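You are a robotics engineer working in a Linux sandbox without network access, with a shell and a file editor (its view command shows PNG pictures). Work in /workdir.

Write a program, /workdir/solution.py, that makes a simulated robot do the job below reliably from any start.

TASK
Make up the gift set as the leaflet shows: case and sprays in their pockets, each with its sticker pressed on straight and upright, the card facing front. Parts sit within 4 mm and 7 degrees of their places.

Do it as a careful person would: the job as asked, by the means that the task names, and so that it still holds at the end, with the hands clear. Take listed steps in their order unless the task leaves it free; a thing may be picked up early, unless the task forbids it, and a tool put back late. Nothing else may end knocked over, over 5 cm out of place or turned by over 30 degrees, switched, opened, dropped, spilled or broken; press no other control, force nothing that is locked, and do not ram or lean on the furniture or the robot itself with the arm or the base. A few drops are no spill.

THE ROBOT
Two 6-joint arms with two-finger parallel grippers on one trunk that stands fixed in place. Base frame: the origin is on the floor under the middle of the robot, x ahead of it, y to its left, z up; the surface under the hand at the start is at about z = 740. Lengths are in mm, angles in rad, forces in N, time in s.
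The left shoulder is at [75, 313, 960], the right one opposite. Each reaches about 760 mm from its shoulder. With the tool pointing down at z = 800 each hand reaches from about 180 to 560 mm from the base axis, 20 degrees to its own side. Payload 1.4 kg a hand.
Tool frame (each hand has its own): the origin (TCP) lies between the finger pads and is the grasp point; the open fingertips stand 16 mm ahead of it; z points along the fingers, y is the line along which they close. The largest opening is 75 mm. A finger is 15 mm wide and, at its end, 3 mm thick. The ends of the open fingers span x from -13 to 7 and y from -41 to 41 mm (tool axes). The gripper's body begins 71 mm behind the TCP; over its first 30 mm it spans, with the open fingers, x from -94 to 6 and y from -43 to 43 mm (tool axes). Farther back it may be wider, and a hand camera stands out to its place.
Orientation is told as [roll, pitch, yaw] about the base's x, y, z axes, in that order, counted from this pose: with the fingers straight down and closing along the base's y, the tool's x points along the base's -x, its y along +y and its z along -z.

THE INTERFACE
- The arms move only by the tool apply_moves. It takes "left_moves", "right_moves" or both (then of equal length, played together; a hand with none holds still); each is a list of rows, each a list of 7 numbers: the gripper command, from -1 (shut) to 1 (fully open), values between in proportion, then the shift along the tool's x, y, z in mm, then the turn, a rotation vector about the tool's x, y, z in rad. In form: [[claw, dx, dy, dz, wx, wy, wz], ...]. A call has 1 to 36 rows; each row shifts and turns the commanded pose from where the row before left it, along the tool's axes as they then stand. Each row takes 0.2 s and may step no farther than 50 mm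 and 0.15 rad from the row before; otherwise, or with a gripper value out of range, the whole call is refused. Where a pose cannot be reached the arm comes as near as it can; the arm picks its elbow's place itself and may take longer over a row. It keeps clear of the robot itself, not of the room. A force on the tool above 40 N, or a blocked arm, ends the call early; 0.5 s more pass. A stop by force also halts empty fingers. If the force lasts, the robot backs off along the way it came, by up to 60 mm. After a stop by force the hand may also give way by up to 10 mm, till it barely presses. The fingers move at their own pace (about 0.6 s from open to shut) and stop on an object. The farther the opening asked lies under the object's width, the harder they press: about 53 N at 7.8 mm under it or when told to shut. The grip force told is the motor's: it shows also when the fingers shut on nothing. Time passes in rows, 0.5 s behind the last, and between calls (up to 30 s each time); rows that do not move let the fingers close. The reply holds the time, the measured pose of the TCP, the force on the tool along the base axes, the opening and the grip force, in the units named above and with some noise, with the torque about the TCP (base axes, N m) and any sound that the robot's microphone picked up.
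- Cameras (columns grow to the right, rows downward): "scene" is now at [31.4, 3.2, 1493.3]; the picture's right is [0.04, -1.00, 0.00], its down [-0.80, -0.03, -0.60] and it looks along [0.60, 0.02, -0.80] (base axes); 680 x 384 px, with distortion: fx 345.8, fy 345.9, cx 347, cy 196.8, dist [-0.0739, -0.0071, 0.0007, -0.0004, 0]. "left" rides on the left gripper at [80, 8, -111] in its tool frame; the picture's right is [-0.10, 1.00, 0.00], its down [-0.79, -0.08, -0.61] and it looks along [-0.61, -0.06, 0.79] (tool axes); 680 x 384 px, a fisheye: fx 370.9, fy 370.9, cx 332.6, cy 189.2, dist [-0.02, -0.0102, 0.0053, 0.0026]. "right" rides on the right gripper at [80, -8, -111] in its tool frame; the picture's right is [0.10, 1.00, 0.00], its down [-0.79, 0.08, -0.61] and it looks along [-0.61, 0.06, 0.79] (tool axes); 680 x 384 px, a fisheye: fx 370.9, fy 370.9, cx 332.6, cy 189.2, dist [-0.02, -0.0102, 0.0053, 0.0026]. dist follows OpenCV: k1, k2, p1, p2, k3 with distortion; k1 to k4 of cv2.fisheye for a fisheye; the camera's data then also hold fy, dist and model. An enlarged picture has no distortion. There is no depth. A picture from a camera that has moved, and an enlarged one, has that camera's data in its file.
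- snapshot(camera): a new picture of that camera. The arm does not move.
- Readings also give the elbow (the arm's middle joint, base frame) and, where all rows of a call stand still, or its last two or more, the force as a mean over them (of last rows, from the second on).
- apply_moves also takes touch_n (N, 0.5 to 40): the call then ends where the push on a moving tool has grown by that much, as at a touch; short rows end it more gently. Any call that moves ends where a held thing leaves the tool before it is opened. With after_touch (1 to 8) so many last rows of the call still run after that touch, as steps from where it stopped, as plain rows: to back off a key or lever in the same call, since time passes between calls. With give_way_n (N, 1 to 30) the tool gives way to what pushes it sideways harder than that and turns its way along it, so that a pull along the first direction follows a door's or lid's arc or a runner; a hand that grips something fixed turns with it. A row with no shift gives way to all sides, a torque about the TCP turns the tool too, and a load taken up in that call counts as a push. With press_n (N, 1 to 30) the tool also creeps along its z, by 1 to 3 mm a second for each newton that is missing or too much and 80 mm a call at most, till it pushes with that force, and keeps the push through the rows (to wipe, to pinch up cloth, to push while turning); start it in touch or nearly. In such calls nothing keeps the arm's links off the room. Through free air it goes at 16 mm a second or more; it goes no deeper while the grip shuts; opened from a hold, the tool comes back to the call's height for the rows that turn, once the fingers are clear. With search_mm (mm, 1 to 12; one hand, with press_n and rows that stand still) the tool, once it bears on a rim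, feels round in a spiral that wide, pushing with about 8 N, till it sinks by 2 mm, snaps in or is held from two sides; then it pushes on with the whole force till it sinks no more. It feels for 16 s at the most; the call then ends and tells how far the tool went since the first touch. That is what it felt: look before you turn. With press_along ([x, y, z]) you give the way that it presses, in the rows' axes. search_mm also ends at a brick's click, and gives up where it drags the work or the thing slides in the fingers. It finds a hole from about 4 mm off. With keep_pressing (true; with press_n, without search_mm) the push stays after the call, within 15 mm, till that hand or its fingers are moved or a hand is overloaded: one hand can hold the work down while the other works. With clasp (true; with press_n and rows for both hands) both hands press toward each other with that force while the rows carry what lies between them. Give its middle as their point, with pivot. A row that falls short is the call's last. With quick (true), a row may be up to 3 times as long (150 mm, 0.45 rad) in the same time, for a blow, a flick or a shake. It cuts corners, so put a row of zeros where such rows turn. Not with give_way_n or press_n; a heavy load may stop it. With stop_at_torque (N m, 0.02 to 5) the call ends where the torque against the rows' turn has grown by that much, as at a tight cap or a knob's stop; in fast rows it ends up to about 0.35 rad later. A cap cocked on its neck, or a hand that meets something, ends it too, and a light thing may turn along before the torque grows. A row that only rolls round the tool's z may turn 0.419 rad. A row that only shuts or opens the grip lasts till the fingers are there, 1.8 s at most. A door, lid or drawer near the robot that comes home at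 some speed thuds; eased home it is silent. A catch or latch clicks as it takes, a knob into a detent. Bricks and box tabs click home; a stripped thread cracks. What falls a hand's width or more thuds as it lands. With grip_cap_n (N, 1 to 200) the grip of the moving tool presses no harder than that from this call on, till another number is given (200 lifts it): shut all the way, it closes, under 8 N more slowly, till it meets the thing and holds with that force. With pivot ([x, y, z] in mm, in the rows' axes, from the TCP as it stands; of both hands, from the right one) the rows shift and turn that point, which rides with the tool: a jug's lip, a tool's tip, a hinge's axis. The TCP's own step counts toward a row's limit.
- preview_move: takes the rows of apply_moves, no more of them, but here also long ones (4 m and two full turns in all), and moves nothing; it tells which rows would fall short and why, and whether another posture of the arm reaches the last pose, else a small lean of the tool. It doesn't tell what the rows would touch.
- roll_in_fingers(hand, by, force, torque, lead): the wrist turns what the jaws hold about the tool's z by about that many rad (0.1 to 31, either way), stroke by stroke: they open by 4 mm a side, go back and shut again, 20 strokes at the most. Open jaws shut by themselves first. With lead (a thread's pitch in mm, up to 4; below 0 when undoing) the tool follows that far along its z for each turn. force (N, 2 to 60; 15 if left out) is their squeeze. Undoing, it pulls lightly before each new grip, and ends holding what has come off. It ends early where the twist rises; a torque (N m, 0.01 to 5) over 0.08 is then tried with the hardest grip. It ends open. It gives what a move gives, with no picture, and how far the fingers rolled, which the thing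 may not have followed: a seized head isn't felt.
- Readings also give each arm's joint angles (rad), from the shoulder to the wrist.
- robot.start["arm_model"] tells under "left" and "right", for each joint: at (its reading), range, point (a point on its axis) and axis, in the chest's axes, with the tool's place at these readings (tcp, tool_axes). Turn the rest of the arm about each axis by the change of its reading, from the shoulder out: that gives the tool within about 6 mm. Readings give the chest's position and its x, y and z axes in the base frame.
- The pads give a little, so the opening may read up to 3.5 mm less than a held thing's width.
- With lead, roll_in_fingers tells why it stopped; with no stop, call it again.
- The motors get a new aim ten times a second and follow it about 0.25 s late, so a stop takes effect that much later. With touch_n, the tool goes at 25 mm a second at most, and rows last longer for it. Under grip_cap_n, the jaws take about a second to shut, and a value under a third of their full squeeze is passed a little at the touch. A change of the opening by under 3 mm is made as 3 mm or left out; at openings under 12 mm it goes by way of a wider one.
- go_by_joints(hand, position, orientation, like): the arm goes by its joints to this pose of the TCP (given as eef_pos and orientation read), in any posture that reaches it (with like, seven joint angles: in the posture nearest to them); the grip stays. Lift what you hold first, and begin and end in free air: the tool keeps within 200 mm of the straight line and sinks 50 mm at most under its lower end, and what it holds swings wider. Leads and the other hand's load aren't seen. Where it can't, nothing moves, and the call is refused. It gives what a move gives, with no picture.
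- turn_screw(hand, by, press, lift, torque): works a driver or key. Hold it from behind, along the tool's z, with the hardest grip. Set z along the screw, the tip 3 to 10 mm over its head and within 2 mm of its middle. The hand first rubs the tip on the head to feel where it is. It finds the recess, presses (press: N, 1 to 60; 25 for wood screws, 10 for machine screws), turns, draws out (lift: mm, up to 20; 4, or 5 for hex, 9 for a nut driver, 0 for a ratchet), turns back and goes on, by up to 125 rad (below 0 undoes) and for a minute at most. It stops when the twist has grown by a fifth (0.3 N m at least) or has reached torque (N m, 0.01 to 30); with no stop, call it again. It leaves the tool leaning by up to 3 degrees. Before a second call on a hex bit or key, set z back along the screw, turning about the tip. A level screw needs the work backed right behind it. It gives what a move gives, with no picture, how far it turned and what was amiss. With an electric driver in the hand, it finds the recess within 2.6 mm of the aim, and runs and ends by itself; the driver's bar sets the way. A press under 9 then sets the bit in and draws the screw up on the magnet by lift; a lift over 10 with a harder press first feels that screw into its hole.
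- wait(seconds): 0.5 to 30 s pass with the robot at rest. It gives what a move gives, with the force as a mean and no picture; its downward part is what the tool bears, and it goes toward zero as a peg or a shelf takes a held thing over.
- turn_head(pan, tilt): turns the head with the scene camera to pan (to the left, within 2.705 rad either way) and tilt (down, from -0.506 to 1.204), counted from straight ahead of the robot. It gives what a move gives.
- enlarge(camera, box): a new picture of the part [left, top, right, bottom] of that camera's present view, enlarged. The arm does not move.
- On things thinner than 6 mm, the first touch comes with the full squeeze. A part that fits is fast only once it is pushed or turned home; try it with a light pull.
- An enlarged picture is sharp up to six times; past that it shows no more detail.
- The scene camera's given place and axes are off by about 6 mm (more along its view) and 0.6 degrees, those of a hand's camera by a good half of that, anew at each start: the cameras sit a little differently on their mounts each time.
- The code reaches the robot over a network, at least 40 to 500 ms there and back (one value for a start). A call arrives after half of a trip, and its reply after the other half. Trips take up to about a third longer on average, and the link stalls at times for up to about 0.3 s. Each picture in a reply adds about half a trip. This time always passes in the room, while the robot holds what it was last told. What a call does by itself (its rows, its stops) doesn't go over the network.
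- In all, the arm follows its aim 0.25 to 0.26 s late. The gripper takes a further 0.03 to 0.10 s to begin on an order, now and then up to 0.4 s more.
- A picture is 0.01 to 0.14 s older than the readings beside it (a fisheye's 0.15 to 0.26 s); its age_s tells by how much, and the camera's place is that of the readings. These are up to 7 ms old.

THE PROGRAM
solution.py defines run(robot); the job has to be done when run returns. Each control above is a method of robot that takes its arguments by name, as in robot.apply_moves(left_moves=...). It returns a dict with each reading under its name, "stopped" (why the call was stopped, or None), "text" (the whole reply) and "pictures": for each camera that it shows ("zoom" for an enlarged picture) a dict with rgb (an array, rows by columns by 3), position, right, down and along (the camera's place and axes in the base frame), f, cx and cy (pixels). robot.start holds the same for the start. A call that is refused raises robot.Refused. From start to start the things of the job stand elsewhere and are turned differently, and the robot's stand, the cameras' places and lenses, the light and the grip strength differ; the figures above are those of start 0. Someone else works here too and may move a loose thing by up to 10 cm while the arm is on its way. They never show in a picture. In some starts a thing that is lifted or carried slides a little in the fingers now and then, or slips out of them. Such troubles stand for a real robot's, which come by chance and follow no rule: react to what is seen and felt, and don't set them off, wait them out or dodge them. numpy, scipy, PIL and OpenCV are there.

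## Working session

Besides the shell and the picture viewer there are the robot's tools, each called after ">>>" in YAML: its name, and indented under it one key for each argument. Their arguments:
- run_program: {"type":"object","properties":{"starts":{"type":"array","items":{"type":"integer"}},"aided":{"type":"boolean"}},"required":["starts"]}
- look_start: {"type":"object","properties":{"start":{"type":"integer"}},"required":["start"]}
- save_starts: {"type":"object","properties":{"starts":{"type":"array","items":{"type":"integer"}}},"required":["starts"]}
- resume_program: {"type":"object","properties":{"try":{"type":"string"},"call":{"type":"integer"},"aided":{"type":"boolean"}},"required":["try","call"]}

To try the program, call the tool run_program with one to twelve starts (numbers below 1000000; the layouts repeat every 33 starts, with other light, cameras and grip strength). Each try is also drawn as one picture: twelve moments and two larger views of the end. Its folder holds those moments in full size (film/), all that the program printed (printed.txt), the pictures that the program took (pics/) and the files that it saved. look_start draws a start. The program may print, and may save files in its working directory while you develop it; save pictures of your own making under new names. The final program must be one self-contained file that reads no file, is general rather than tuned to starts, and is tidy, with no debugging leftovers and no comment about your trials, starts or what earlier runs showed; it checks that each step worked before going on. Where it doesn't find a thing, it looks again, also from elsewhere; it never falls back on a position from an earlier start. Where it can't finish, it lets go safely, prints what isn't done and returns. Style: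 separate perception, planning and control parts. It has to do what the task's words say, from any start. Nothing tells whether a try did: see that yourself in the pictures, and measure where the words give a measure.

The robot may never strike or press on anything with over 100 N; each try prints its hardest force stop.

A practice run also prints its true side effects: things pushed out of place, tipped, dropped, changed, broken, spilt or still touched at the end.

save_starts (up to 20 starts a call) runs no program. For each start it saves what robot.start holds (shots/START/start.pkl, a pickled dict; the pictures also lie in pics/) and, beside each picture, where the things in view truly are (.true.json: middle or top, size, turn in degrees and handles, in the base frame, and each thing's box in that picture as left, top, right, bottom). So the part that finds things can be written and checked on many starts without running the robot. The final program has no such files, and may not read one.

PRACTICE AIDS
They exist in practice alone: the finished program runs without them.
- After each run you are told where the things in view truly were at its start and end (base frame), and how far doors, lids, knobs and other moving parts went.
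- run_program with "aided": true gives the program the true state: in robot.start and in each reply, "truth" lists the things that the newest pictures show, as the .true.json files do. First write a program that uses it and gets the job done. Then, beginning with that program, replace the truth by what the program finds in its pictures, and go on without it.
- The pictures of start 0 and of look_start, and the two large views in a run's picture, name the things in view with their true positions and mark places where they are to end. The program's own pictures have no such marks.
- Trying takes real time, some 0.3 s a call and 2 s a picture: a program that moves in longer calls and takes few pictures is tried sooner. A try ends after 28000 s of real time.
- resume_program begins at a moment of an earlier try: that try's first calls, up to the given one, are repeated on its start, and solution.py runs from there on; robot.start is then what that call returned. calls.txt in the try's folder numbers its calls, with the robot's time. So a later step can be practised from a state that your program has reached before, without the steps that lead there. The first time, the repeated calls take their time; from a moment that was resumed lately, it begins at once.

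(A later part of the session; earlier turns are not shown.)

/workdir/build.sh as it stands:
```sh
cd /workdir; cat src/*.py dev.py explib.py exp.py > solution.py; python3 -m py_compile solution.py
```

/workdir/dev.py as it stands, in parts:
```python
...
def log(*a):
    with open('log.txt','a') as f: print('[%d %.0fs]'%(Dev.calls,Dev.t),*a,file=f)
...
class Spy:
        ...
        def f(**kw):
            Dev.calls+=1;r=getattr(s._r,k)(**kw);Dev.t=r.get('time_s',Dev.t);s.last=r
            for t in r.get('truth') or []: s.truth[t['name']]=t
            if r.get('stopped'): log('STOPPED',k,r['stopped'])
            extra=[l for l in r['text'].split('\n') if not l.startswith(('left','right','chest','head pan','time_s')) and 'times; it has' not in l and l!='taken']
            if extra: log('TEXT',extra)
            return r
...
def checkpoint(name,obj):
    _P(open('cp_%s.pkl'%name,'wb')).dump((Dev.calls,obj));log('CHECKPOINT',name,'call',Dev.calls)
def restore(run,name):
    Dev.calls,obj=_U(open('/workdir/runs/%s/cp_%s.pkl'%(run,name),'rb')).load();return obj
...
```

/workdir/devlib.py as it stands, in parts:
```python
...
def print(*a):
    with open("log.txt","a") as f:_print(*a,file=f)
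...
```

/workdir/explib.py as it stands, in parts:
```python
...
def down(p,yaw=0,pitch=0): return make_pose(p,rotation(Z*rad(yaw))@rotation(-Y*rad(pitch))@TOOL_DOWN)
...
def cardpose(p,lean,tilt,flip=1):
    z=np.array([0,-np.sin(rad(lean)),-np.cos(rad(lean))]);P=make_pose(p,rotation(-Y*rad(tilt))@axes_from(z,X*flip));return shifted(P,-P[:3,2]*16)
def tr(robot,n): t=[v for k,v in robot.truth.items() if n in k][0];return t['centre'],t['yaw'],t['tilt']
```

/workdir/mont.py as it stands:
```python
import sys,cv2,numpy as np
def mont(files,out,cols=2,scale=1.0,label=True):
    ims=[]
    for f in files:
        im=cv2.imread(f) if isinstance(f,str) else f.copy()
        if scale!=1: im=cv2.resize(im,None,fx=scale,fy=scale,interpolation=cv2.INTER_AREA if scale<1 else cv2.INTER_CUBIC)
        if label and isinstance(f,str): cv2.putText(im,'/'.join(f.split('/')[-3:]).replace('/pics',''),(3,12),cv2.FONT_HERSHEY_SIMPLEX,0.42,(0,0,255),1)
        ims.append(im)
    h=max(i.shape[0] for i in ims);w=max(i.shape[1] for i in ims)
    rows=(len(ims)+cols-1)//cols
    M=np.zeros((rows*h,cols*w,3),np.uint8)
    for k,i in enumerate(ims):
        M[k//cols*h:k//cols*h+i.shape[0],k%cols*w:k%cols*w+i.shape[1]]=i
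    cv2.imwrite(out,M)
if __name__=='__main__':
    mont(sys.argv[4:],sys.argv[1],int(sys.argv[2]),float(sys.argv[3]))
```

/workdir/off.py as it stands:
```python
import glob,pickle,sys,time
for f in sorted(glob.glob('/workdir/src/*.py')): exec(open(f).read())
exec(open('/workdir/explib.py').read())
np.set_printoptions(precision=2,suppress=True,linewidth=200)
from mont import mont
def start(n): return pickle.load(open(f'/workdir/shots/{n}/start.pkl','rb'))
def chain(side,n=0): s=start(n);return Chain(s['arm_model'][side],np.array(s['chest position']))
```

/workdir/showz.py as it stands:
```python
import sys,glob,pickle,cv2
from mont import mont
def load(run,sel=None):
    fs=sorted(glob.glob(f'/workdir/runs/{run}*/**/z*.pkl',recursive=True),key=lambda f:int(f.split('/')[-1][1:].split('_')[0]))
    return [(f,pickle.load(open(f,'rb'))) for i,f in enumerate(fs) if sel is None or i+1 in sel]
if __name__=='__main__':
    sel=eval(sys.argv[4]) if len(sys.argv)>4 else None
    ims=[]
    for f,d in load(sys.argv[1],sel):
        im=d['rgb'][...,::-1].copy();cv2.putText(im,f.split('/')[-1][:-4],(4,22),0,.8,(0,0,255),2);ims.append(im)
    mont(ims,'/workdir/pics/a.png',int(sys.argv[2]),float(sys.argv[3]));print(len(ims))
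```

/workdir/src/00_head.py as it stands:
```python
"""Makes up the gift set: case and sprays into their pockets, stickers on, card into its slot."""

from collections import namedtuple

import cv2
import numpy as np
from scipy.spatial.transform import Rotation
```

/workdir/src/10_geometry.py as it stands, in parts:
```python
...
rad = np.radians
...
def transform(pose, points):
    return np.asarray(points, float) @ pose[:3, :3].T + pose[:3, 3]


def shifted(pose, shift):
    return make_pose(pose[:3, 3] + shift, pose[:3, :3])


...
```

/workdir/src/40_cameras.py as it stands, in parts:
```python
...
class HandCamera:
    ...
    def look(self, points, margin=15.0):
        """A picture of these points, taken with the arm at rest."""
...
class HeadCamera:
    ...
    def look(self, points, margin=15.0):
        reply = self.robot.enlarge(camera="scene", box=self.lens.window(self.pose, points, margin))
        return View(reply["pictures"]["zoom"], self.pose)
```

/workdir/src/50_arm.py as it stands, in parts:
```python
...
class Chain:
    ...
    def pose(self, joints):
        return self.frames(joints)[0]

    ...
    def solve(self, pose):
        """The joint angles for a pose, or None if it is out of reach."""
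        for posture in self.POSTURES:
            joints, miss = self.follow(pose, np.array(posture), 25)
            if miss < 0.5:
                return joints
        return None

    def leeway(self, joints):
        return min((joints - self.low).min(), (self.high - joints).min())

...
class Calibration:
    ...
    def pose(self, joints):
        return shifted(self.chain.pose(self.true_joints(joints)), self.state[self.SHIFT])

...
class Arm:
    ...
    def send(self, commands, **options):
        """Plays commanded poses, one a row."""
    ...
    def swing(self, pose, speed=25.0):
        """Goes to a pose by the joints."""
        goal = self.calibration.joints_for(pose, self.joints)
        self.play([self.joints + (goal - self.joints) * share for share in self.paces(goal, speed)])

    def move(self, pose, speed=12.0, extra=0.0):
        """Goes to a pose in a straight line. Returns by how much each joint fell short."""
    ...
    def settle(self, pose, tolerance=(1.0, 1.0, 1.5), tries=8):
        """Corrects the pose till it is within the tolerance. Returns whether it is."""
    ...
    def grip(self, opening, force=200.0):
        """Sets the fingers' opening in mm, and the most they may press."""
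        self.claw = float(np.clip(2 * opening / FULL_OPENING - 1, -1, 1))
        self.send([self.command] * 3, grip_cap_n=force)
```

```bash
cd /workdir && cat t1.py && ls shots/3 shots/3/pics && python3 mont.py pics/a.png 3 1 shots/{0,1,2,3,4,5,6,7,8,9,10,11}/pics/000_scene.png && cat shots/3/pics/000_scene.true.json | head -c 3000
```

```text
for f in ('00_head','10_geometry','30_fit'): exec(open(f'/workdir/src/{f}.py').read())
from showz import load
from mont import mont
import time
np.set_printoptions(precision=2,suppress=True,linewidth=160)
def campose(d): return make_pose(d['position'],Rotation.from_matrix(np.c_[d['right'],d['down'],d['along']]).as_matrix())
def warmth(c): return np.log((c[...,0]+10)/(c[...,2]+10))
def rim(i,o): return ramp(warmth(o)-warmth(i),.08,.25)*ramp(i[...,2]/(o[...,2]+5),1.2,1.5)*ramp(warmth(i),.5,.35)
def camfree(v,o,s,a): return [np.r_[e*s,0,0,0] for e in np.eye(3)]+[turn_about(e*a,v.eye,o) for e in np.eye(3)]
def ortho(v,pose,xr,yr,z,s):
    A,B=np.meshgrid(np.arange(xr[1],xr[0],-1/s),np.arange(yr[1],yr[0],-1/s),indexing='ij')
    return v.colours(v.project(transform(pose,np.stack([A,B,np.full_like(A,z)],-1))))[...,::-1].astype(np.uint8)
BOX=[Piece(at_height(rounded_rectangle(154,232),0),rim)]
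B0=make_pose([500,5,772])
def locate(d,s=10,a=3):
    v=View(d,campose(d));F=fit_outline([v],BOX,B0,camfree(v,B0[:3,3],s,rad(a)))
    v.pose=B0@inverse(F.pose)@v.pose
    return v,F
def finger_sections(gap,side,S=((16,-5,6,2.5),(-10,-26,7,7),(-50,-65,7,23),(-72,-94,8,23))):
    return [np.array([[x,side*(gap/2+y),z] for x in(a,b) for y in(0,t)]) for z,a,b,t in S]
def gripper_bodies(gap):
    B=[np.array([[x,y,z] for x in(-94,9) for y in(-41,41) for z in(-61,-90)])]
    for s in(-1,1):
        F=finger_sections(gap,s);B+=[np.vstack(p) for p in zip(F,F[1:])]
    return B
def handview(d):
    v=View(d,campose(d))
    if 'hand' in d:
        T=make_pose(d['p'],d['R'])
        for b in gripper_bodies(d['gap']): v.hide(transform(T,b))
    return v
def draw(v,pieces,pose,col=(0,0,255),im=None,sp=2.):
    im=np.ascontiguousarray(v.rgb[...,::-1].astype(np.uint8)) if im is None else im
    for h in v.hidden: cv2.polylines(im,[h.clip(-5e3,5e3).astype(np.int32)],True,(0,200,0),1)
    for P,N in outline_samples(v,pieces,pose,sp):
        for u in v.project(P):
            if abs(u).max()<2000: cv2.circle(im,tuple((u*8).astype(int)),8,col,-1,cv2.LINE_AA,3)
    return im
def locate(d,s=10,a=3):
    v=handview(d);F=fit_outline([v],BOX,B0,camfree(v,B0[:3,3],s,rad(a)))
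    v.pose=B0@inverse(F.pose)@v.pose
    return v,F
def rim(i,o): return ramp(i[...,2]/(o[...,2]+5),1.25,1.6)*ramp(warmth(i),.5,.35)*(.55+.45*ramp(warmth(o)-warmth(i),.05,.2))
def slot(i,o): return .5*ramp(o[...,2]/(i[...,2]+5),1.0,1.15)*ramp(warmth(i),.45,.3)
BOX=[Piece(at_height(rounded_rectangle(154,232),0),rim),Piece(at_height(rounded_rectangle(4,163)+[62.5,0],-1),slot)]
shots/3:
pics
start.pkl

shots/3/pics:
000_left.json
000_left.png
000_left.true.json
000_right.json
000_right.png
000_right.true.json
000_scene.json
000_scene.png
000_scene.true.json
{"time_s": 0.0, "things": [{"name": "yellow mask case", "centre": [490.0, 192.0, 759.0], "size": [56.0, 112.0, 22.0], "yaw": -88.0, "tilt": 0, "foot_top_z": [748.0, 770.0], "box": [252, 195, 277, 236]}, {"name": "pink pocket spray", "centre": [499.0, 347.0, 765.0], "size": [49.0, 102.0, 34.0], "yaw": -95.0, "tilt": 0, "foot_top_z": [748.0, 782.0], "box": [191, 205, 210, 233]}, {"name": "blue pocket spray", "centre": [496.0, 269.0, 765.0], "size": [49.0, 102.0, 34.0], "yaw": -86.0, "tilt": 0, "foot_top_z": [748.0, 782.0], "box": [223, 196, 245, 233]}, {"name": "navy sticker", "centre": [556.0, -260.0, 814.0], "size": [42.0, 72.0, 0.0], "yaw": -90.0, "tilt": 0, "foot_top_z": [814.0, 815.0], "box": [425, 164, 445, 186]}, {"name": "green sticker", "centre": [543.0, -320.0, 814.0], "size": [24.0, 46.0, 0.0], "yaw": -90.0, "tilt": 0, "foot_top_z": [814.0, 815.0], "box": [451, 171, 464, 185]}, {"name": "orange sticker", "centre": [543.0, -200.0, 814.0], "size": [24.0, 46.0, 0.0], "yaw": -90.0, "tilt": 0, "foot_top_z": [814.0, 815.0], "box": [407, 173, 418, 187]}, {"name": "yellow greeting card", "centre": [628.0, 290.0, 811.0], "size": [160.0, 1.0, 122.0], "yaw": -90.0, "tilt": 3, "foot_top_z": [750.0, 872.0], "box": [221, 147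, 262, 174]}, {"name": "sticker peel block", "centre": [572.0, -260.0, 781.0], "size": [190.0, 66.0, 66.0], "yaw": -90.0, "tilt": 0, "foot_top_z": [748.0, 814.0], "box": [394, 160, 469, 194]}, {"name": "gift box", "centre": [500.0, 5.0, 760.0], "size": [236.0, 158.0, 24.0], "yaw": -90.0, "tilt": 0, "foot_top_z": [748.0, 772.0], "box": [289, 180, 383, 238]}, {"name": "gift set board", "centre": [545.0, 5.0, 753.0], "size": [780.0, 290.0, 26.0], "yaw": -90.0, "tilt": 0, "foot_top_z": [740.0, 766.0], "box": [183, 153, 488, 252]}]}
```

View /workdir/pics/a.png

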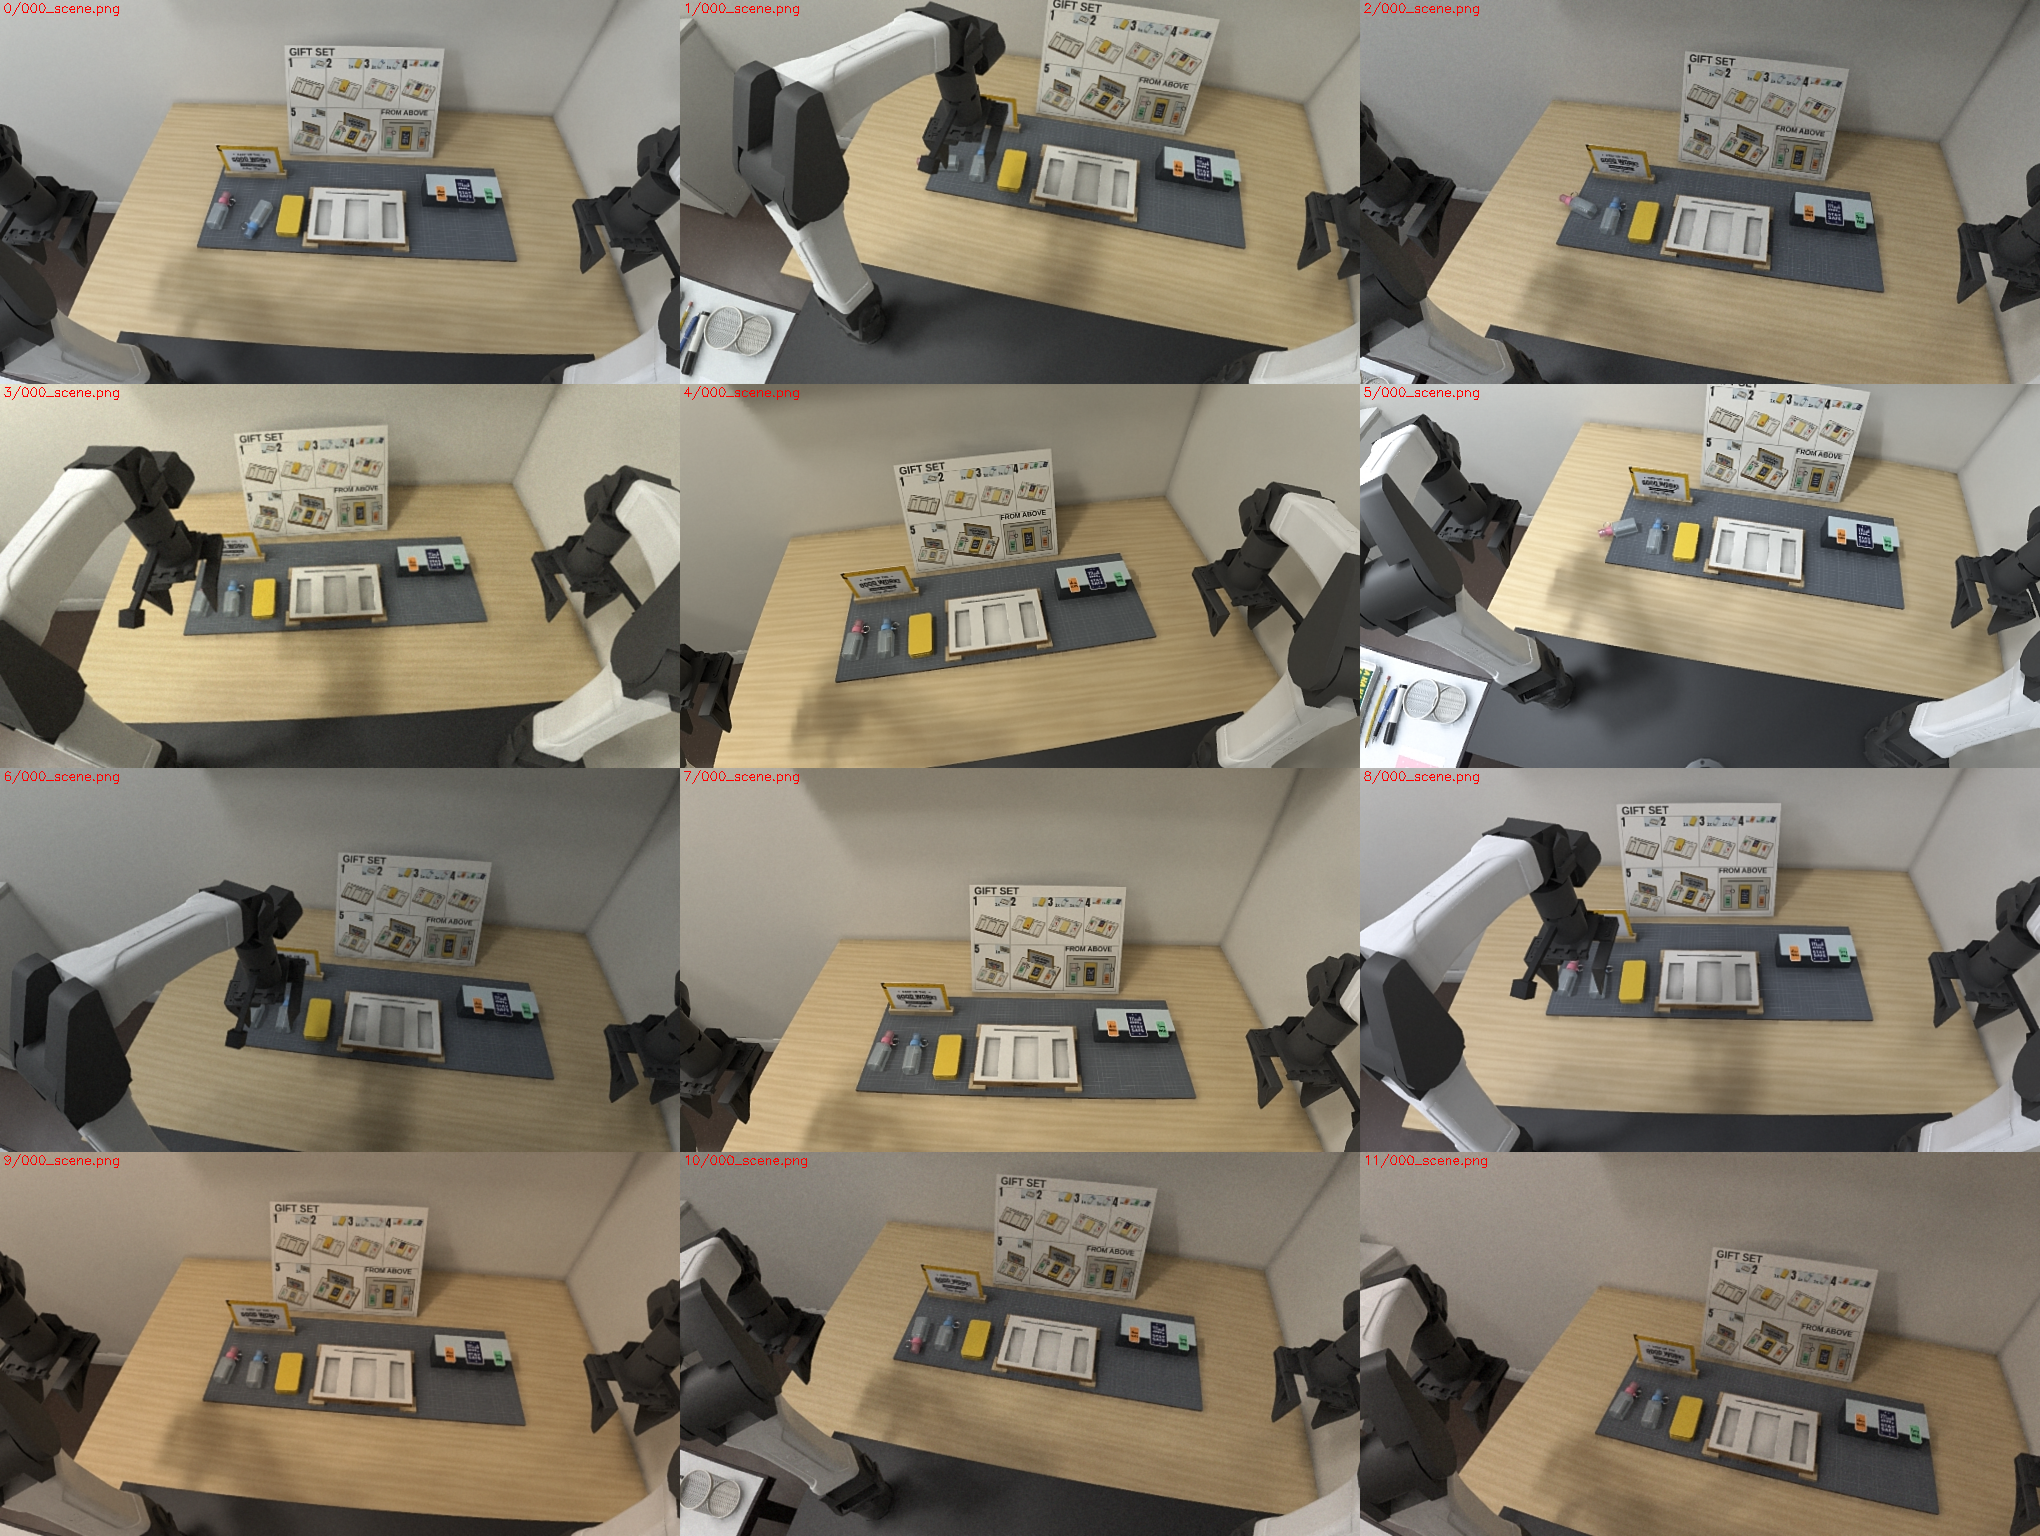

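```bash
cd /workdir && python3 - <<'E'
import json
for n in range(20):
    T=json.load(open(f'shots/{n}/pics/000_scene.true.json'))['things']
    d={t['name']:t for t in T}
    def g(k):
        t=[v for kk,v in d.items() if k in kk]
        return (t[0]['centre'][:2],t[0]['yaw'],t[0]['tilt']) if t else None
    print(n,'box',g('gift box'),'case',g('case'),'pink',g('pink'),'blue',g('blue'),'card',g('card'),'navy',g('navy'), [k for k in d if not any(w in k for w in('case','pink','blue','card','sticker','gift'))])
E
```

```text
0 box None case ([494.0, 172.0], 89.0, 0) pink ([499.0, 347.0], -95.0, 0) blue ([476.0, 260.0], 73.0, 0) card ([627.0, 290.0], -90.0, 3) navy ([556.0, -260.0], -90.0, 0) ['pen pot']
1 box ([500.0, -45.0], -90.0, 0) case ([490.0, 142.0], -88.0, 0) pink ([480.0, 334.0], 9.0, 0) blue ([496.0, 219.0], -86.0, 0) card ([628.0, 240.0], -90.0, 3) navy ([556.0, -310.0], -90.0, 0) []
2 box None case ([490.0, 242.0], -88.0, 0) pink ([517.0, 426.0], -17.0, 0) blue ([496.0, 319.0], -86.0, 0) card ([628.0, 340.0], -90.0, 3) navy ([556.0, -210.0], -90.0, 0) ['pen pot']
3 box ([500.0, 5.0], -90.0, 0) case ([490.0, 192.0], -88.0, 0) pink ([499.0, 347.0], -95.0, 0) blue ([496.0, 269.0], -86.0, 0) card ([628.0, 290.0], -90.0, 3) navy ([556.0, -260.0], -90.0, 0) []
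4 box None case ([490.0, 192.0], -88.0, 0) pink ([499.0, 347.0], -95.0, 0) blue ([496.0, 269.0], -86.0, 0) card ([628.0, 290.0], -90.0, 3) navy ([556.0, -260.0], -90.0, 0) ['pen pot']
5 box None case ([490.0, 142.0], -88.0, 0) pink ([503.0, 337.0], 28.0, 0) blue ([496.0, 219.0], -86.0, 0) card ([628.0, 240.0], -90.0, 3) navy ([556.0, -310.0], -90.0, 0) ['pen pot']
6 box ([500.0, -45.0], -90.0, 0) case ([490.0, 142.0], -88.0, 0) pink ([499.0, 297.0], -95.0, 0) blue ([496.0, 219.0], -86.0, 0) card ([627.0, 240.0], -90.0, 3) navy ([556.0, -310.0], -90.0, 0) []
7 box None case ([490.0, 192.0], -88.0, 0) pink ([499.0, 347.0], -95.0, 0) blue ([496.0, 269.0], -86.0, 0) card ([628.0, 290.0], -90.0, 3) navy ([556.0, -260.0], -90.0, 0) ['pen pot']
8 box ([500.0, 5.0], -90.0, 0) case ([490.0, 192.0], -88.0, 0) pink ([499.0, 347.0], -95.0, 0) blue ([496.0, 269.0], -86.0, 0) card ([627.0, 290.0], -90.0, 3) navy ([556.0, -260.0], -90.0, 0) []
9 box None case ([490.0, 192.0], -88.0, 0) pink ([499.0, 347.0], -95.0, 0) blue ([496.0, 269.0], -86.0, 0) card ([628.0, 290.0], -90.0, 3) navy ([556.0, -260.0], -90.0, 0) ['pen pot']
10 box None case ([490.0, 242.0], -88.0, 0) pink ([470.0, 401.0], 97.0, 0) blue ([496.0, 319.0], -86.0, 0) card ([628.0, 340.0], -90.0, 3) navy ([556.0, -210.0], -90.0, 0) ['pen pot']
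11 box None case ([490.0, 192.0], -88.0, 0) pink ([499.0, 347.0], -95.0, 0) blue ([496.0, 269.0], -86.0, 0) card ([628.0, 290.0], -90.0, 3) navy ([556.0, -260.0], -90.0, 0) ['pen pot']
12 box None case ([490.0, 192.0], -88.0, 0) pink ([499.0, 347.0], -95.0, 0) blue ([496.0, 269.0], -86.0, 0) card ([627.0, 290.0], -90.0, 3) navy ([556.0, -260.0], -90.0, 0) ['pen pot']
13 box None case ([490.0, 192.0], -88.0, 0) pink ([499.0, 347.0], -95.0, 0) blue ([496.0, 269.0], -86.0, 0) card ([628.0, 290.0], -90.0, 3) navy ([556.0, -260.0], -90.0, 0) ['pen pot']
14 box None case ([490.0, 242.0], -88.0, 0) pink ([514.0, 420.0], 20.0, 0) blue ([496.0, 319.0], -86.0, 0) card ([628.0, 340.0], -90.0, 3) navy ([556.0, -210.0], -90.0, 0) ['pen pot']
15 box None case ([490.0, 192.0], -88.0, 0) pink ([499.0, 347.0], -95.0, 0) blue ([496.0, 269.0], -86.0, 0) card ([628.0, 290.0], -90.0, 3) navy ([556.0, -260.0], -90.0, 0) ['pen pot', 'marker pen']
16 box None case ([490.0, 142.0], -88.0, 0) pink ([499.0, 297.0], -95.0, 0) blue ([496.0, 219.0], -86.0, 0) card ([628.0, 240.0], -90.0, 3) navy ([556.0, -310.0], -90.0, 0) ['pen pot']
17 box ([500.0, 5.0], -90.0, 0) case ([490.0, 192.0], -88.0, 0) pink ([499.0, 347.0], -95.0, 0) blue ([496.0, 269.0], -86.0, 0) card ([628.0, 290.0], -90.0, 3) navy ([556.0, -260.0], -90.0, 0) []
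18 box None case ([490.0, 192.0], -88.0, 0) pink ([515.0, 381.0], 15.0, 0) blue ([496.0, 269.0], -86.0, 0) card ([628.0, 290.0], -90.0, 3) navy ([556.0, -260.0], -90.0, 0) ['pen pot']
19 box None case ([490.0, 242.0], -88.0, 0) pink ([506.0, 426.0], 33.0, 0) blue ([496.0, 319.0], -86.0, 0) card ([628.0, 340.0], -90.0, 3) navy ([556.0, -210.0], -90.0, 0) ['pen pot']
```

```bash
cd /workdir && cat > t11.py <<'E'
from off import *
C=chain('left')
def mintilt(f,el):
    for t in range(-4,46,1):
        q=C.solve(f(t))
        if q is not None and q[2]>=el and C.leeway(q)>0.05: return t
    return 99
for el in (0.45,0.6):
 print('elbow',el)
 for s in (-50,0,50):
  for flip in (1,-1):
   for off in (0,30,60):
    print(s,flip,off,[(lean,mintilt(lambda t:cardpose([624,290+s+off,863],lean,t,flip),el),mintilt(lambda t:cardpose([563,5+s+off,872],lean,t,flip),el)) for lean in (0,15,30,45)])
E
python3 t11.py; cat runs/020_start13/log.txt | tail -30
```

```text
elbow 0.45
-50 1 0 [(0, 15, 37), (15, 13, 24), (30, 13, 14), (45, 14, 5)]
-50 1 30 [(0, 14, 31), (15, 13, 20), (30, 13, 11), (45, 16, 2)]
-50 1 60 [(0, 13, 26), (15, 13, 16), (30, 14, 8), (45, 18, 0)]
-50 -1 0 [(0, 13, 99), (15, 13, 39), (30, 15, 20), (45, 20, 19)]
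-50 -1 30 [(0, 13, 99), (15, 14, 20), (30, 17, 1), (45, 24, -4)]
-50 -1 60 [(0, 13, 43), (15, 15, 6), (30, 19, -1), (45, 28, -4)]
0 1 0 [(0, 13, 27), (15, 13, 17), (30, 14, 9), (45, 17, 1)]
0 1 30 [(0, 13, 22), (15, 13, 13), (30, 15, 6), (45, 20, -1)]
0 1 60 [(0, 13, 18), (15, 14, 10), (30, 17, 4), (45, 23, -2)]
0 -1 0 [(0, 13, 99), (15, 14, 7), (30, 18, 0), (45, 27, -4)]
0 -1 30 [(0, 14, 11), (15, 16, 4), (30, 21, -2), (45, 32, -4)]
0 -1 60 [(0, 15, 8), (15, 18, 2), (30, 25, -3), (45, 38, -4)]
50 1 0 [(0, 13, 19), (15, 14, 11), (30, 16, 5), (45, 22, -2)]
50 1 30 [(0, 13, 15), (15, 15, 8), (30, 18, 3), (45, 99, -3)]
50 1 60 [(0, 13, 12), (15, 16, 6), (30, 21, 1), (45, 99, -3)]
50 -1 0 [(0, 14, 9), (15, 17, 3), (30, 23, -3), (45, 36, -4)]
50 -1 30 [(0, 15, 7), (15, 20, 1), (30, 27, -4), (45, 42, -4)]
50 -1 60 [(0, 17, 5), (15, 22, 0), (30, 32, -4), (45, 99, -4)]
elbow 0.6
-50 1 0 [(0, 16, 39), (15, 14, 26), (30, 14, 16), (45, 15, 7)]
-50 1 30 [(0, 15, 33), (15, 14, 21), (30, 14, 12), (45, 17, 4)]
-50 1 60 [(0, 14, 27), (15, 14, 17), (30, 15, 9), (45, 19, 2)]
-50 -1 0 [(0, 14, 99), (15, 14, 39), (30, 16, 20), (45, 22, 19)]
-50 -1 30 [(0, 14, 99), (15, 15, 20), (30, 18, 3), (45, 26, -4)]
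-50 -1 60 [(0, 14, 43), (15, 16, 7), (30, 21, 1), (45, 30, -4)]
0 1 0 [(0, 15, 29), (15, 14, 18), (30, 15, 10), (45, 19, 2)]
0 1 30 [(0, 14, 24), (15, 14, 15), (30, 16, 7), (45, 21, 1)]
0 1 60 [(0, 14, 19), (15, 15, 12), (30, 18, 5), (45, 24, -1)]
0 -1 0 [(0, 14, 99), (15, 16, 8), (30, 20, 1), (45, 29, -4)]
0 -1 30 [(0, 15, 12), (15, 17, 6), (30, 23, 0), (45, 34, -4)]
0 -1 60 [(0, 16, 10), (15, 19, 4), (30, 26, -2), (45, 40, -4)]
50 1 0 [(0, 14, 21), (15, 15, 13), (30, 17, 6), (45, 23, 0)]
50 1 30 [(0, 14, 17), (15, 16, 10), (30, 19, 4), (45, 99, -1)]
50 1 60 [(0, 15, 13), (15, 17, 7), (30, 22, 3), (45, 99, -2)]
50 -1 0 [(0, 15, 11), (15, 19, 4), (30, 25, -1), (45, 38, -4)]
50 -1 30 [(0, 17, 8), (15, 21, 3), (30, 29, -2), (45, 45, -4)]
50 -1 60 [(0, 18, 6), (15, 24, 1), (30, 33, -3), (45, 99, -4)]
[119 181s] view 1 near 
[121 181s] view 2 obs 
[121 181s] ([627.0, 290.0, 811.0], -90.0, 3) [627.32 344.94 863.8 ] [-7.5 -1.5 -1.6] 24.0
[124 186s] view 3 near 
[125 186s] view 4 obs 
[125 186s] ([625.0, 290.0, 811.0], -90.0, 5) [621.14 343.8  862.79] [-4.9 -1.2  0.6] 2.9
[128 190s] (0, -1, 20) [-2.7 -0.  -0.4] [-0.1  0.4  0.1]deg
[129 190s] view 5 near 
[130 190s] view 6 obs 
[130 190s] ([630.0, 290.0, 811.0], -90.0, 1) [629.28 345.07 862.49] [-11.9  -2.3  -1. ] 3.9
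[134 196s] (6, -1, 20) [-1.5 -0.5 -0. ] [-0.   0.4  0.1]deg
[135 196s] view 7 near 
[136 196s] view 8 obs 
[136 196s] ([630.0, 290.0, 816.0], -90.0, 1) [630.85 344.8  868.81] [5.2 1.9 1.8] 3.7
[138 199s] (11, 1, 20) [-0.9  0.4  1.1] [0.  0.2 0. ]deg
[139 199s] view 9 near 
[140 199s] view 10 obs 
[140 199s] ([628.0, 290.0, 822.0], -90.0, 2) [627.22 345.78 875.6 ] [ 1.9 -0.5 -1.8] 3.6
[144 206s] (12, 6, 16) [-1.4 -0.6 -1.8] [-0.2  0.4 -0.1]deg
[145 206s] view 11 near 
[146 206s] view 12 obs 
[146 206s] ([623.0, 290.0, 818.0], -90.0, 7) [617.02 344.41 873.22] [-3.5 -1.1 -1.4] 2.2
```

```bash
cd /workdir && cat > exp.py <<'E'
def run(robot):
    robot=Spy(robot);L,R,CL,CR,H,done=restore('018_start13','parts')
    def obs(): CR.look([[600,290,830]],110);log(tr(robot,'card'),transform(L.pose,[0,0,16]),L.force,L.gap)
    R.swing(down([450,100,880],50,45))
    lean=38;tau=18
    def cp(h,phi): return cardpose([630-115*np.sin(rad(phi)),290,750+h+115*np.cos(rad(phi))],lean,tau)
    L.grip(24)
    L.swing(shifted(cp(60,2),[-60,0,0]))
    L.move(cp(30,2));L.settle(cp(25,2),(2,2,2),3)
    G=cp(0,2);L.move(G,6);L.settle(G,(3,3,1.5),3);obs()
    checkpoint('atcard',(L,R,CL,CR,H,done))
    L.grip(0,18);obs()
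    L.move(cp(9,1),4);obs()
    L.move(cp(16,10),4);obs()
    L.move(cp(26,17),4);obs()
    L.grip(0);L.move(cp(50,18),5);obs()
    checkpoint('card',(L,R,CL,CR,H,done))
E
sh build.sh
```

```text
(no output)
```

>>> resume_program:
  try: "018_start13"
  call: 99
  aided: true

```text
start 13: the program ran to its end; ended at 184 s after 21 calls; force stops 0; side effects: gift card is still touched; picture: runs/021_start13/film.png
truly, at the start (base frame, mm): yellow mask case middle [490.0, 192.0, 759.0], turned -88.0 degrees; pink pocket spray middle [499.0, 347.0, 765.0], turned -95.0 degrees; blue pocket spray middle [496.0, 269.0, 765.0], turned -86.0 degrees; navy sticker middle [556.0, -260.0, 814.0], turned -90.0 degrees; green sticker middle [543.0, -320.0, 814.0], turned -90.0 degrees; orange sticker middle [543.0, -200.0, 814.0], turned -90.0 degrees; yellow greeting card middle [628.0, 290.0, 811.0], turned -90.0 degrees; pen pot middle [-15.0, 630.0, 799.0], turned 180.0 degrees; sticker peel block middle [572.0, -260.0, 781.0], turned -90.0 degrees
truly, at the end (base frame, mm): yellow mask case middle [466.0, 8.0, 774.0], turned -87.0 degrees; pink pocket spray middle [462.0, 83.0, 777.0], turned -87.0 degrees; blue pocket spray middle [471.0, -82.0, 777.0], turned -87.0 degrees; navy sticker middle [549.0, -252.0, 814.0], turned -87.0 degrees; green sticker middle [539.0, -313.0, 814.0], turned -87.0 degrees; orange sticker middle [533.0, -193.0, 814.0], turned -87.0 degrees; yellow greeting card middle [601.0, 296.0, 846.0], turned -89.0 degrees; gift box middle [479.0, 9.0, 760.0], turned -87.0 degrees; gift set board middle [524.0, 12.0, 753.0], turned -87.0 degrees; sticker peel block middle [565.0, -252.0, 781.0], turned -87.0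 degrees; gift set leaflet middle [815.0, -66.0, 873.0], turned -93.0 degrees
```

```bash
cd /workdir && cat runs/021_start13/log.txt runs/021_start13/moves.txt; cat runs/021_start13/printed.txt | tail; tail -25 runs/021_start13/calls.txt | cut -c1-200; python3 showf.py 021 3 .6 v
```

```text
[109 168s] view 1 obs 
[109 168s] ([627.0, 290.0, 811.0], -90.0, 3) [626.24 289.74 864.91] [ 3.9  1.4 -0.7] 24.0
[109 168s] CHECKPOINT atcard call 109
[111 171s] view 2 obs 
[111 171s] ([625.0, 290.0, 811.0], -90.0, 5) [622.08 289.3  862.82] [-4.9 -0.2 -0.2] 2.6
[113 173s] view 3 obs 
[113 173s] ([624.0, 290.0, 811.0], -90.0, 6) [619.63 289.39 863.4 ] [8.8 2.  2.9] 1.9
[115 176s] view 4 obs 
[115 176s] ([622.0, 290.0, 811.0], -90.0, 8) [614.75 289.61 864.42] [11.   0.5 -2.9] 2.0
[117 179s] view 5 obs 
[117 179s] ([614.0, 292.0, 813.0], -89.0, 10) [603.54 290.8  866.27] [17.1  2.1 -3.9] 1.9
[120 184s] view 6 obs 
[120 184s] ([600.0, 296.0, 844.0], -89.0, 14) [583.86 294.48 887.36] [ 1.9  0.2 -3.2] 0.2
[120 184s] CHECKPOINT card call 120
103 l run to [622.1 299.9 906.9] len 67.3 err [-0.1 -0.4  1.2] [ 0.1 -0.1 -0. ]deg F [-10.8  -1.   -1.7] gap 24.0
104 l settle to [622.1 299.9 901.9] len 6.2 err [-2.  -0.7 -4.2] [ 0.   0.6 -0.2]deg F [5.5 0.5 0.1] gap 24.0
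105 l settle to [622.1 299.9 901.9] len 4.7 err [ 1.3 -0.2  5.4] [ 0.1 -0.7  0.2]deg F [-0.5  0.4 -1.9] gap 24.0
106 l settle to [622.1 299.9 901.9] len 5.6 err [ 0.5 -0.4  3.1] [ 0.1 -0.5 -0.1]deg F [7.7 2.  1.9] gap 24.0
107 l run to [622.1 299.9 876.9] len 28.1 err [ 0.2 -0.3 -0. ] [-0.1 -0.1  0.2]deg F [ 3.9  1.4 -0.7] gap 24.0
112 l run to [624.1 299.9 886. ] len 12.6 err [ -7.8  -0.5 -10.5] [-0.2  2.6 -0.2]deg F [8.8 2.  2.9] gap 1.9
114 l run to [606.1 299.9 891.2] len 18.7 err [  4.7  -0.4 -14.8] [ 0.1 -0.   0. ]deg F [11.   0.5 -2.9] gap 2.0
116 l run to [592.5 299.9 898. ] len 28.3 err [  7.    0.6 -19.6] [ 0.7 -0.6  0.1]deg F [17.1  2.1 -3.9] gap 1.9
119 l run to [590.6 299.9 921.4] len 44.1 err [ -9.8   4.4 -21.7] [0.2 4.6 1.1]deg F [ 1.9  0.2 -3.2] gap 0.2
96 140.6 s enlarge
97 142.7 s apply_moves
98 148.1 s apply_moves
99 148.3 s enlarge
100 153.9 s apply_moves
101 155.4 s apply_moves
102 160.3 s apply_moves
103 162.4 s apply_moves
104 163.5 s apply_moves
105 164.7 s apply_moves
106 165.9 s apply_moves
107 167.8 s apply_moves
108 168.0 s enlarge
109 168.3 s enlarge
110 171.1 s apply_moves
111 171.3 s enlarge
112 173.4 s apply_moves
113 173.6 s enlarge
114 176.0 s apply_moves
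115 176.2 s enlarge
116 178.9 s apply_moves
117 179.1 s enlarge
118 180.7 s apply_moves
119 183.6 s apply_moves
120 183.8 s enlarge
```

View /workdir/pics/a.png

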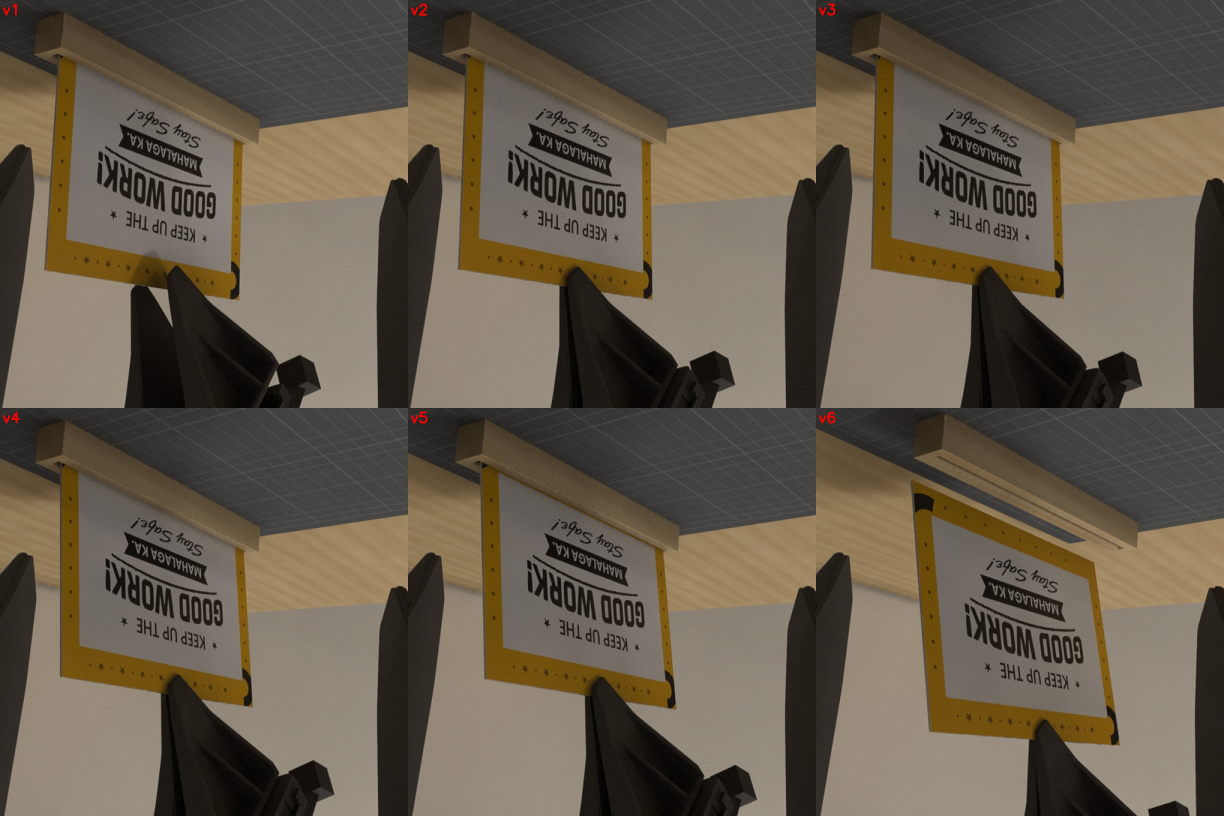

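```bash
cd /workdir; cat runs/019_start13/log.txt | cut -c1-160; cat runs/019_start13/moves.txt runs/020_start13/moves.txt; ls runs/019_start13; tail -16 runs/019_start13/solution.py 2>/dev/null
```

```text
[110 170s] view 1 near 
[111 170s] view 2 obs 
[111 170s] ([627.0, 290.0, 811.0], -90.0, 3) [630.86 329.84 860.78] [-8.1 -2.9  0.9] 24.0
[115 175s] view 3 near 
[116 175s] view 4 obs 
[116 175s] ([630.0, 290.0, 811.0], -90.0, 1) [629.95 330.04 859.98] [-8.1 -2.5 -0.8] 6.5
[120 178s] view 5 near 
[121 178s] view 6 obs 
[121 178s] ([632.0, 290.0, 811.0], -90.0, 1) [634.1  329.71 860.46] [7.5 2.6 2.7] 7.0
[125 181s] view 7 near 
[126 181s] view 8 obs 
[126 181s] ([626.0, 290.0, 812.0], -90.0, 4) [623.79 328.56 862.75] [-14.3  -4.1  -2.5] 3.9
[128 184s] view 9 near 
[129 184s] view 10 obs 
[129 184s] ([629.0, 290.0, 822.0], -90.0, 2) [628.53 329.29 874.52] [-0.9  0.4 -2.1] 5.1
[130 187s] STOPPED apply_moves stopped in row 6 (left hand): the held thing left the tool; the commanded pose is now the measured one
[130 187s] TEXT ['stopped in row 6 (left hand): the held thing left the tool; the commanded pose is now the measured one']
106 l run to [627.  340.3 872.2] len 38.2 err [ 0.9 -1.   3.4] [ 0.2 -0.3  0. ]deg F [-6.7 -1.3  0.1] gap 24.0
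107 l settle to [627.  340.3 872.2] len 3.7 err [ 0.  -0.4  2. ] [ 0.2 -0.3 -0.2]deg F [ 0.3 -0.5  1.9] gap 24.0
108 l settle to [627.  340.3 872.2] len 2.0 err [-0.8 -0.5  0.7] [0.1 0.1 0.1]deg F [-8.1 -2.9  0.9] gap 24.0
117 l settle to [629.  340.3 872.2] len 4.0 err [-2.2 -0.6 -0.2] [-0.2  0.7  0.1]deg F [-5.4  0.6 -0.1] gap 6.6
118 l settle to [629.  340.3 872.2] len 2.3 err [-0.2 -0.3  0.3] [-0.1  0.1  0. ]deg F [7.5 2.6 2.7] gap 7.0
122 l run to [630.  340.3 880.2] len 8.6 err [-12.8  -1.9  -6.3] [-0.7  3.9  0.7]deg F [-14.3  -4.1  -2.5] gap 3.9
127 l run to [630.  340.3 888.2] len 17.7 err [-6.3 -0.7 -3.1] [-0.3  2.   0.3]deg F [-0.9  0.4 -2.1] gap 5.1
106 l run to [621.3 353.  906. ] len 11.8 err [-0.1  0.2  1.3] [ 0.3 -0.2  0.1]deg F [2.7 1.3 0.9] gap 24.0
107 l settle to [621.3 353.  901. ] len 6.3 err [-0.9 -0.  -5.1] [ 0.2  0.3 -0.1]deg F [7.3 2.3 2.5] gap 24.0
108 l settle to [621.3 353.  901. ] len 5.1 err [-1.6 -0.7 -2.9] [-0.1  0.5  0.1]deg F [-5.5 -1.7 -1.2] gap 24.0
109 l settle to [621.3 353.  901. ] len 3.4 err [ 0.7 -0.5  5. ] [ 0.  -0.2 -0.2]deg F [-7.4 -1.5 -1.7] gap 24.0
110 l settle to [621.3 353.  901. ] len 5.1 err [ 0.  -0.6 -0.3] [-0.1 -0.1  0.1]deg F [-0.8 -0.4 -1.5] gap 24.0
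111 l run to [623.3 353.  876. ] len 24.7 err [-1.8 -0.5 -2.6] [-0.1  0.4 -0.1]deg F [-5.3 -0.8 -0.4] gap 24.0
112 l settle to [623.3 353.  876. ] len 3.1 err [ 0.6 -0.1  2.1] [ 0.  -0.2 -0.1]deg F [-5.4 -2.2 -0.3] gap 24.0
113 l settle to [623.3 353.  876. ] len 2.2 err [1.  0.  0.9] [ 0.  -0.2  0. ]deg F [4.4 1.  1.7] gap 24.0
114 l settle to [623.3 353.  876. ] len 1.3 err [-4.2 -1.  -7.9] [-0.2  1.1  0. ]deg F [7.9 2.7 0.4] gap 24.0
115 l settle to [623.3 353.  876. ] len 9.0 err [-1.1 -0.4 -1.9] [-0.1  0.3  0.1]deg F [ 0.   0.5 -0.2] gap 24.0
116 l settle to [623.3 353.  876. ] len 2.3 err [ 0.1 -0.2  1.1] [ 0.1 -0.1 -0.3]deg F [-5.  -0.4 -1. ] gap 24.0
117 l settle to [623.3 353.  876. ] len 1.1 err [ 0.1 -0.1 -1.1] [-0.1  0.   0.1]deg F [7.2 1.5 1.4] gap 24.0
118 l settle to [623.3 353.  876. ] len 1.1 err [-0.9 -0.3  0.3] [-0.   0.2 -0.1]deg F [-7.5 -1.5 -1.6] gap 24.0
126 l settle to [627.2 353.  876. ] len 10.5 err [-3.3 -0.1  0.1] [-0.4  1.1  0.4]deg F [-8.6 -1.6 -0.3] gap 3.7
127 l settle to [627.2 353.  876. ] len 3.3 err [-2.4  0.1  0.9] [-0.1  0.3  0.1]deg F [14.4  4.8  2.2] gap 3.9
128 l settle to [627.2 353.  876. ] len 2.5 err [-2.7 -0.  -0.4] [-0.1  0.4  0.1]deg F [-11.9  -2.3  -1. ] gap 3.9
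131 l settle to [627.2 353.  882. ] len 7.0 err [-5.5 -0.4 -5.5] [-0.3  1.2  0.2]deg F [-6.2 -0.8  0.7] gap 3.6
132 l settle to [627.2 353.  882. ] len 7.8 err [-4.9 -0.5 -3.1] [-0.3  1.3  0.1]deg F [-11.8  -1.4  -1.8] gap 3.6
133 l settle to [627.2 353.  882. ] len 5.8 err [-0.8 -0.4  3.5] [-0.   0.2  0.1]deg F [-2.3  0.2 -0.9] gap 4.1
134 l settle to [627.2 353.  882. ] len 3.6 err [-1.5 -0.5 -0. ] [-0.   0.4  0.1]deg F [5.2 1.9 1.8] gap 3.7
137 l settle to [623.3 353.  887. ] len 5.9 err [-4.8 -1.4 -6.7] [-0.2  1.5  0.1]deg F [ 2.2 -0.3 -0.4] gap 3.2
138 l settle to [623.3 353.  887. ] len 8.4 err [-0.9  0.4  1.1] [0.  0.2 0. ]deg F [ 1.9 -0.5 -1.8] gap 3.6
141 l settle to [614.4 353.  887.7] len 8.2 err [-2.1 -0.4 -1. ] [0.2 0.7 0.2]deg F [-3.5 -0.5 -0.7] gap 2.0
142 l settle to [614.4 353.  887.7] len 2.3 err [-1.   0.3 -4.1] [0.1 0.4 0.2]deg F [-9.4 -3.1 -2.5] gap 2.2
143 l settle to [614.4 353.  887.7] len 4.2 err [-2.3  0.  -4.3] [0.  0.7 0.1]deg F [-10.9  -3.1  -4.4] gap 2.0
144 l settle to [614.4 353.  887.7] len 4.9 err [-1.4 -0.6 -1.8] [-0.2  0.4 -0.1]deg F [-3.5 -1.1 -1.4] gap 2.2
calls.txt
film
film.png
log.txt
moves.txt
pics
printed.txt
solution.py
v001.pkl
v001.png
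v002.pkl
v002.png
v003.pkl
v003.png
v004.pkl
v004.png
v005.pkl
v005.png
v006.pkl
v006.png
v007.pkl
v007.png
v008.pkl
v008.png
v009.pkl
v009.png
v010.pkl
v010.png
def presser(p,yaw,pitch):
    P=down(p,yaw,pitch);return shifted(P,-P[:3,:3]@[5,0,16])
def cardpose(p,lean,tilt,flip=1):
    z=np.array([0,-np.sin(rad(lean)),-np.cos(rad(lean))]);P=make_pose(p,rotation(-Y*rad(tilt))@axes_from(z,X*flip));return shifted(P,-P[:3,2]*16)
def tr(robot,n): t=[v for k,v in robot.truth.items() if n in k][0];return t['centre'],t['yaw'],t['tilt']
def run(robot):
    robot=Spy(robot);L,R,CL,CR,H,done=restore('018_start13','overcard')
    def obs(): near(CL,60);CR.look([[620,290,830]],100);log(tr(robot,'card'),transform(L.pose,[0,0,16]),L.force,L.gap)
    R.swing(down([450,100,880],50,45))
    G=cardpose([632,330,861],40,24);L.move(G,6);L.settle(G,(1.5,1.5,1.5));obs()
    L.grip(0,5);L.grip(0,5);obs()
    L.settle(shifted(G,[2,0,0]),(1.5,1.5,3),2);obs()
    for d in (8,16,30):
        L.move(shifted(G,[3,0,d]),4);obs()
    L.grip(0);obs()
    checkpoint('card',(L,R,CL,CR,H,done))
```

```bash
cd /workdir && cat > exp.py <<'E'
def run(robot):
    robot=Spy(robot);L,R,CL,CR,H,done=restore('018_start13','parts')
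    def obs(): CR.look([[600,290,830]],110);log(tr(robot,'card'),transform(L.pose,[0,0,16]),L.force,L.gap,'el %.2f'%L.joints[2])
    R.swing(down([450,100,880],50,45))
    lean=35;tau=20
    def cp(h,phi): return cardpose([630-115*np.sin(rad(phi)),290,750+h+115*np.cos(rad(phi))],lean,tau)
    L.grip(34)
    L.swing(shifted(cp(60,2),[-60,0,0]))
    L.move(cp(30,-2))
    G=cp(0,-2);L.move(G,6);L.settle(G,(3,3,1.5),3);obs()
    checkpoint('atcard',(L,R,CL,CR,H,done))
    L.grip(0,7);L.grip(0,7);obs()
    z0=L.pose[2,3]
    L.move(cp(5,-2),4);obs()
    for k in range(8):
        if L.pose[2,3]-z0>=7: break
        L.send([shifted(L.command,[.5,0,2.5])]);obs()
    L.grip(0,20);obs()
    L.send([shifted(L.command,[-k*.5,0,3*k]) for k in range(1,9)]);obs()
    L.grip(0);L.move(cp(50,18),5);obs()
    checkpoint('card',(L,R,CL,CR,H,done))
E
sh build.sh
```

```text
(no output)
```

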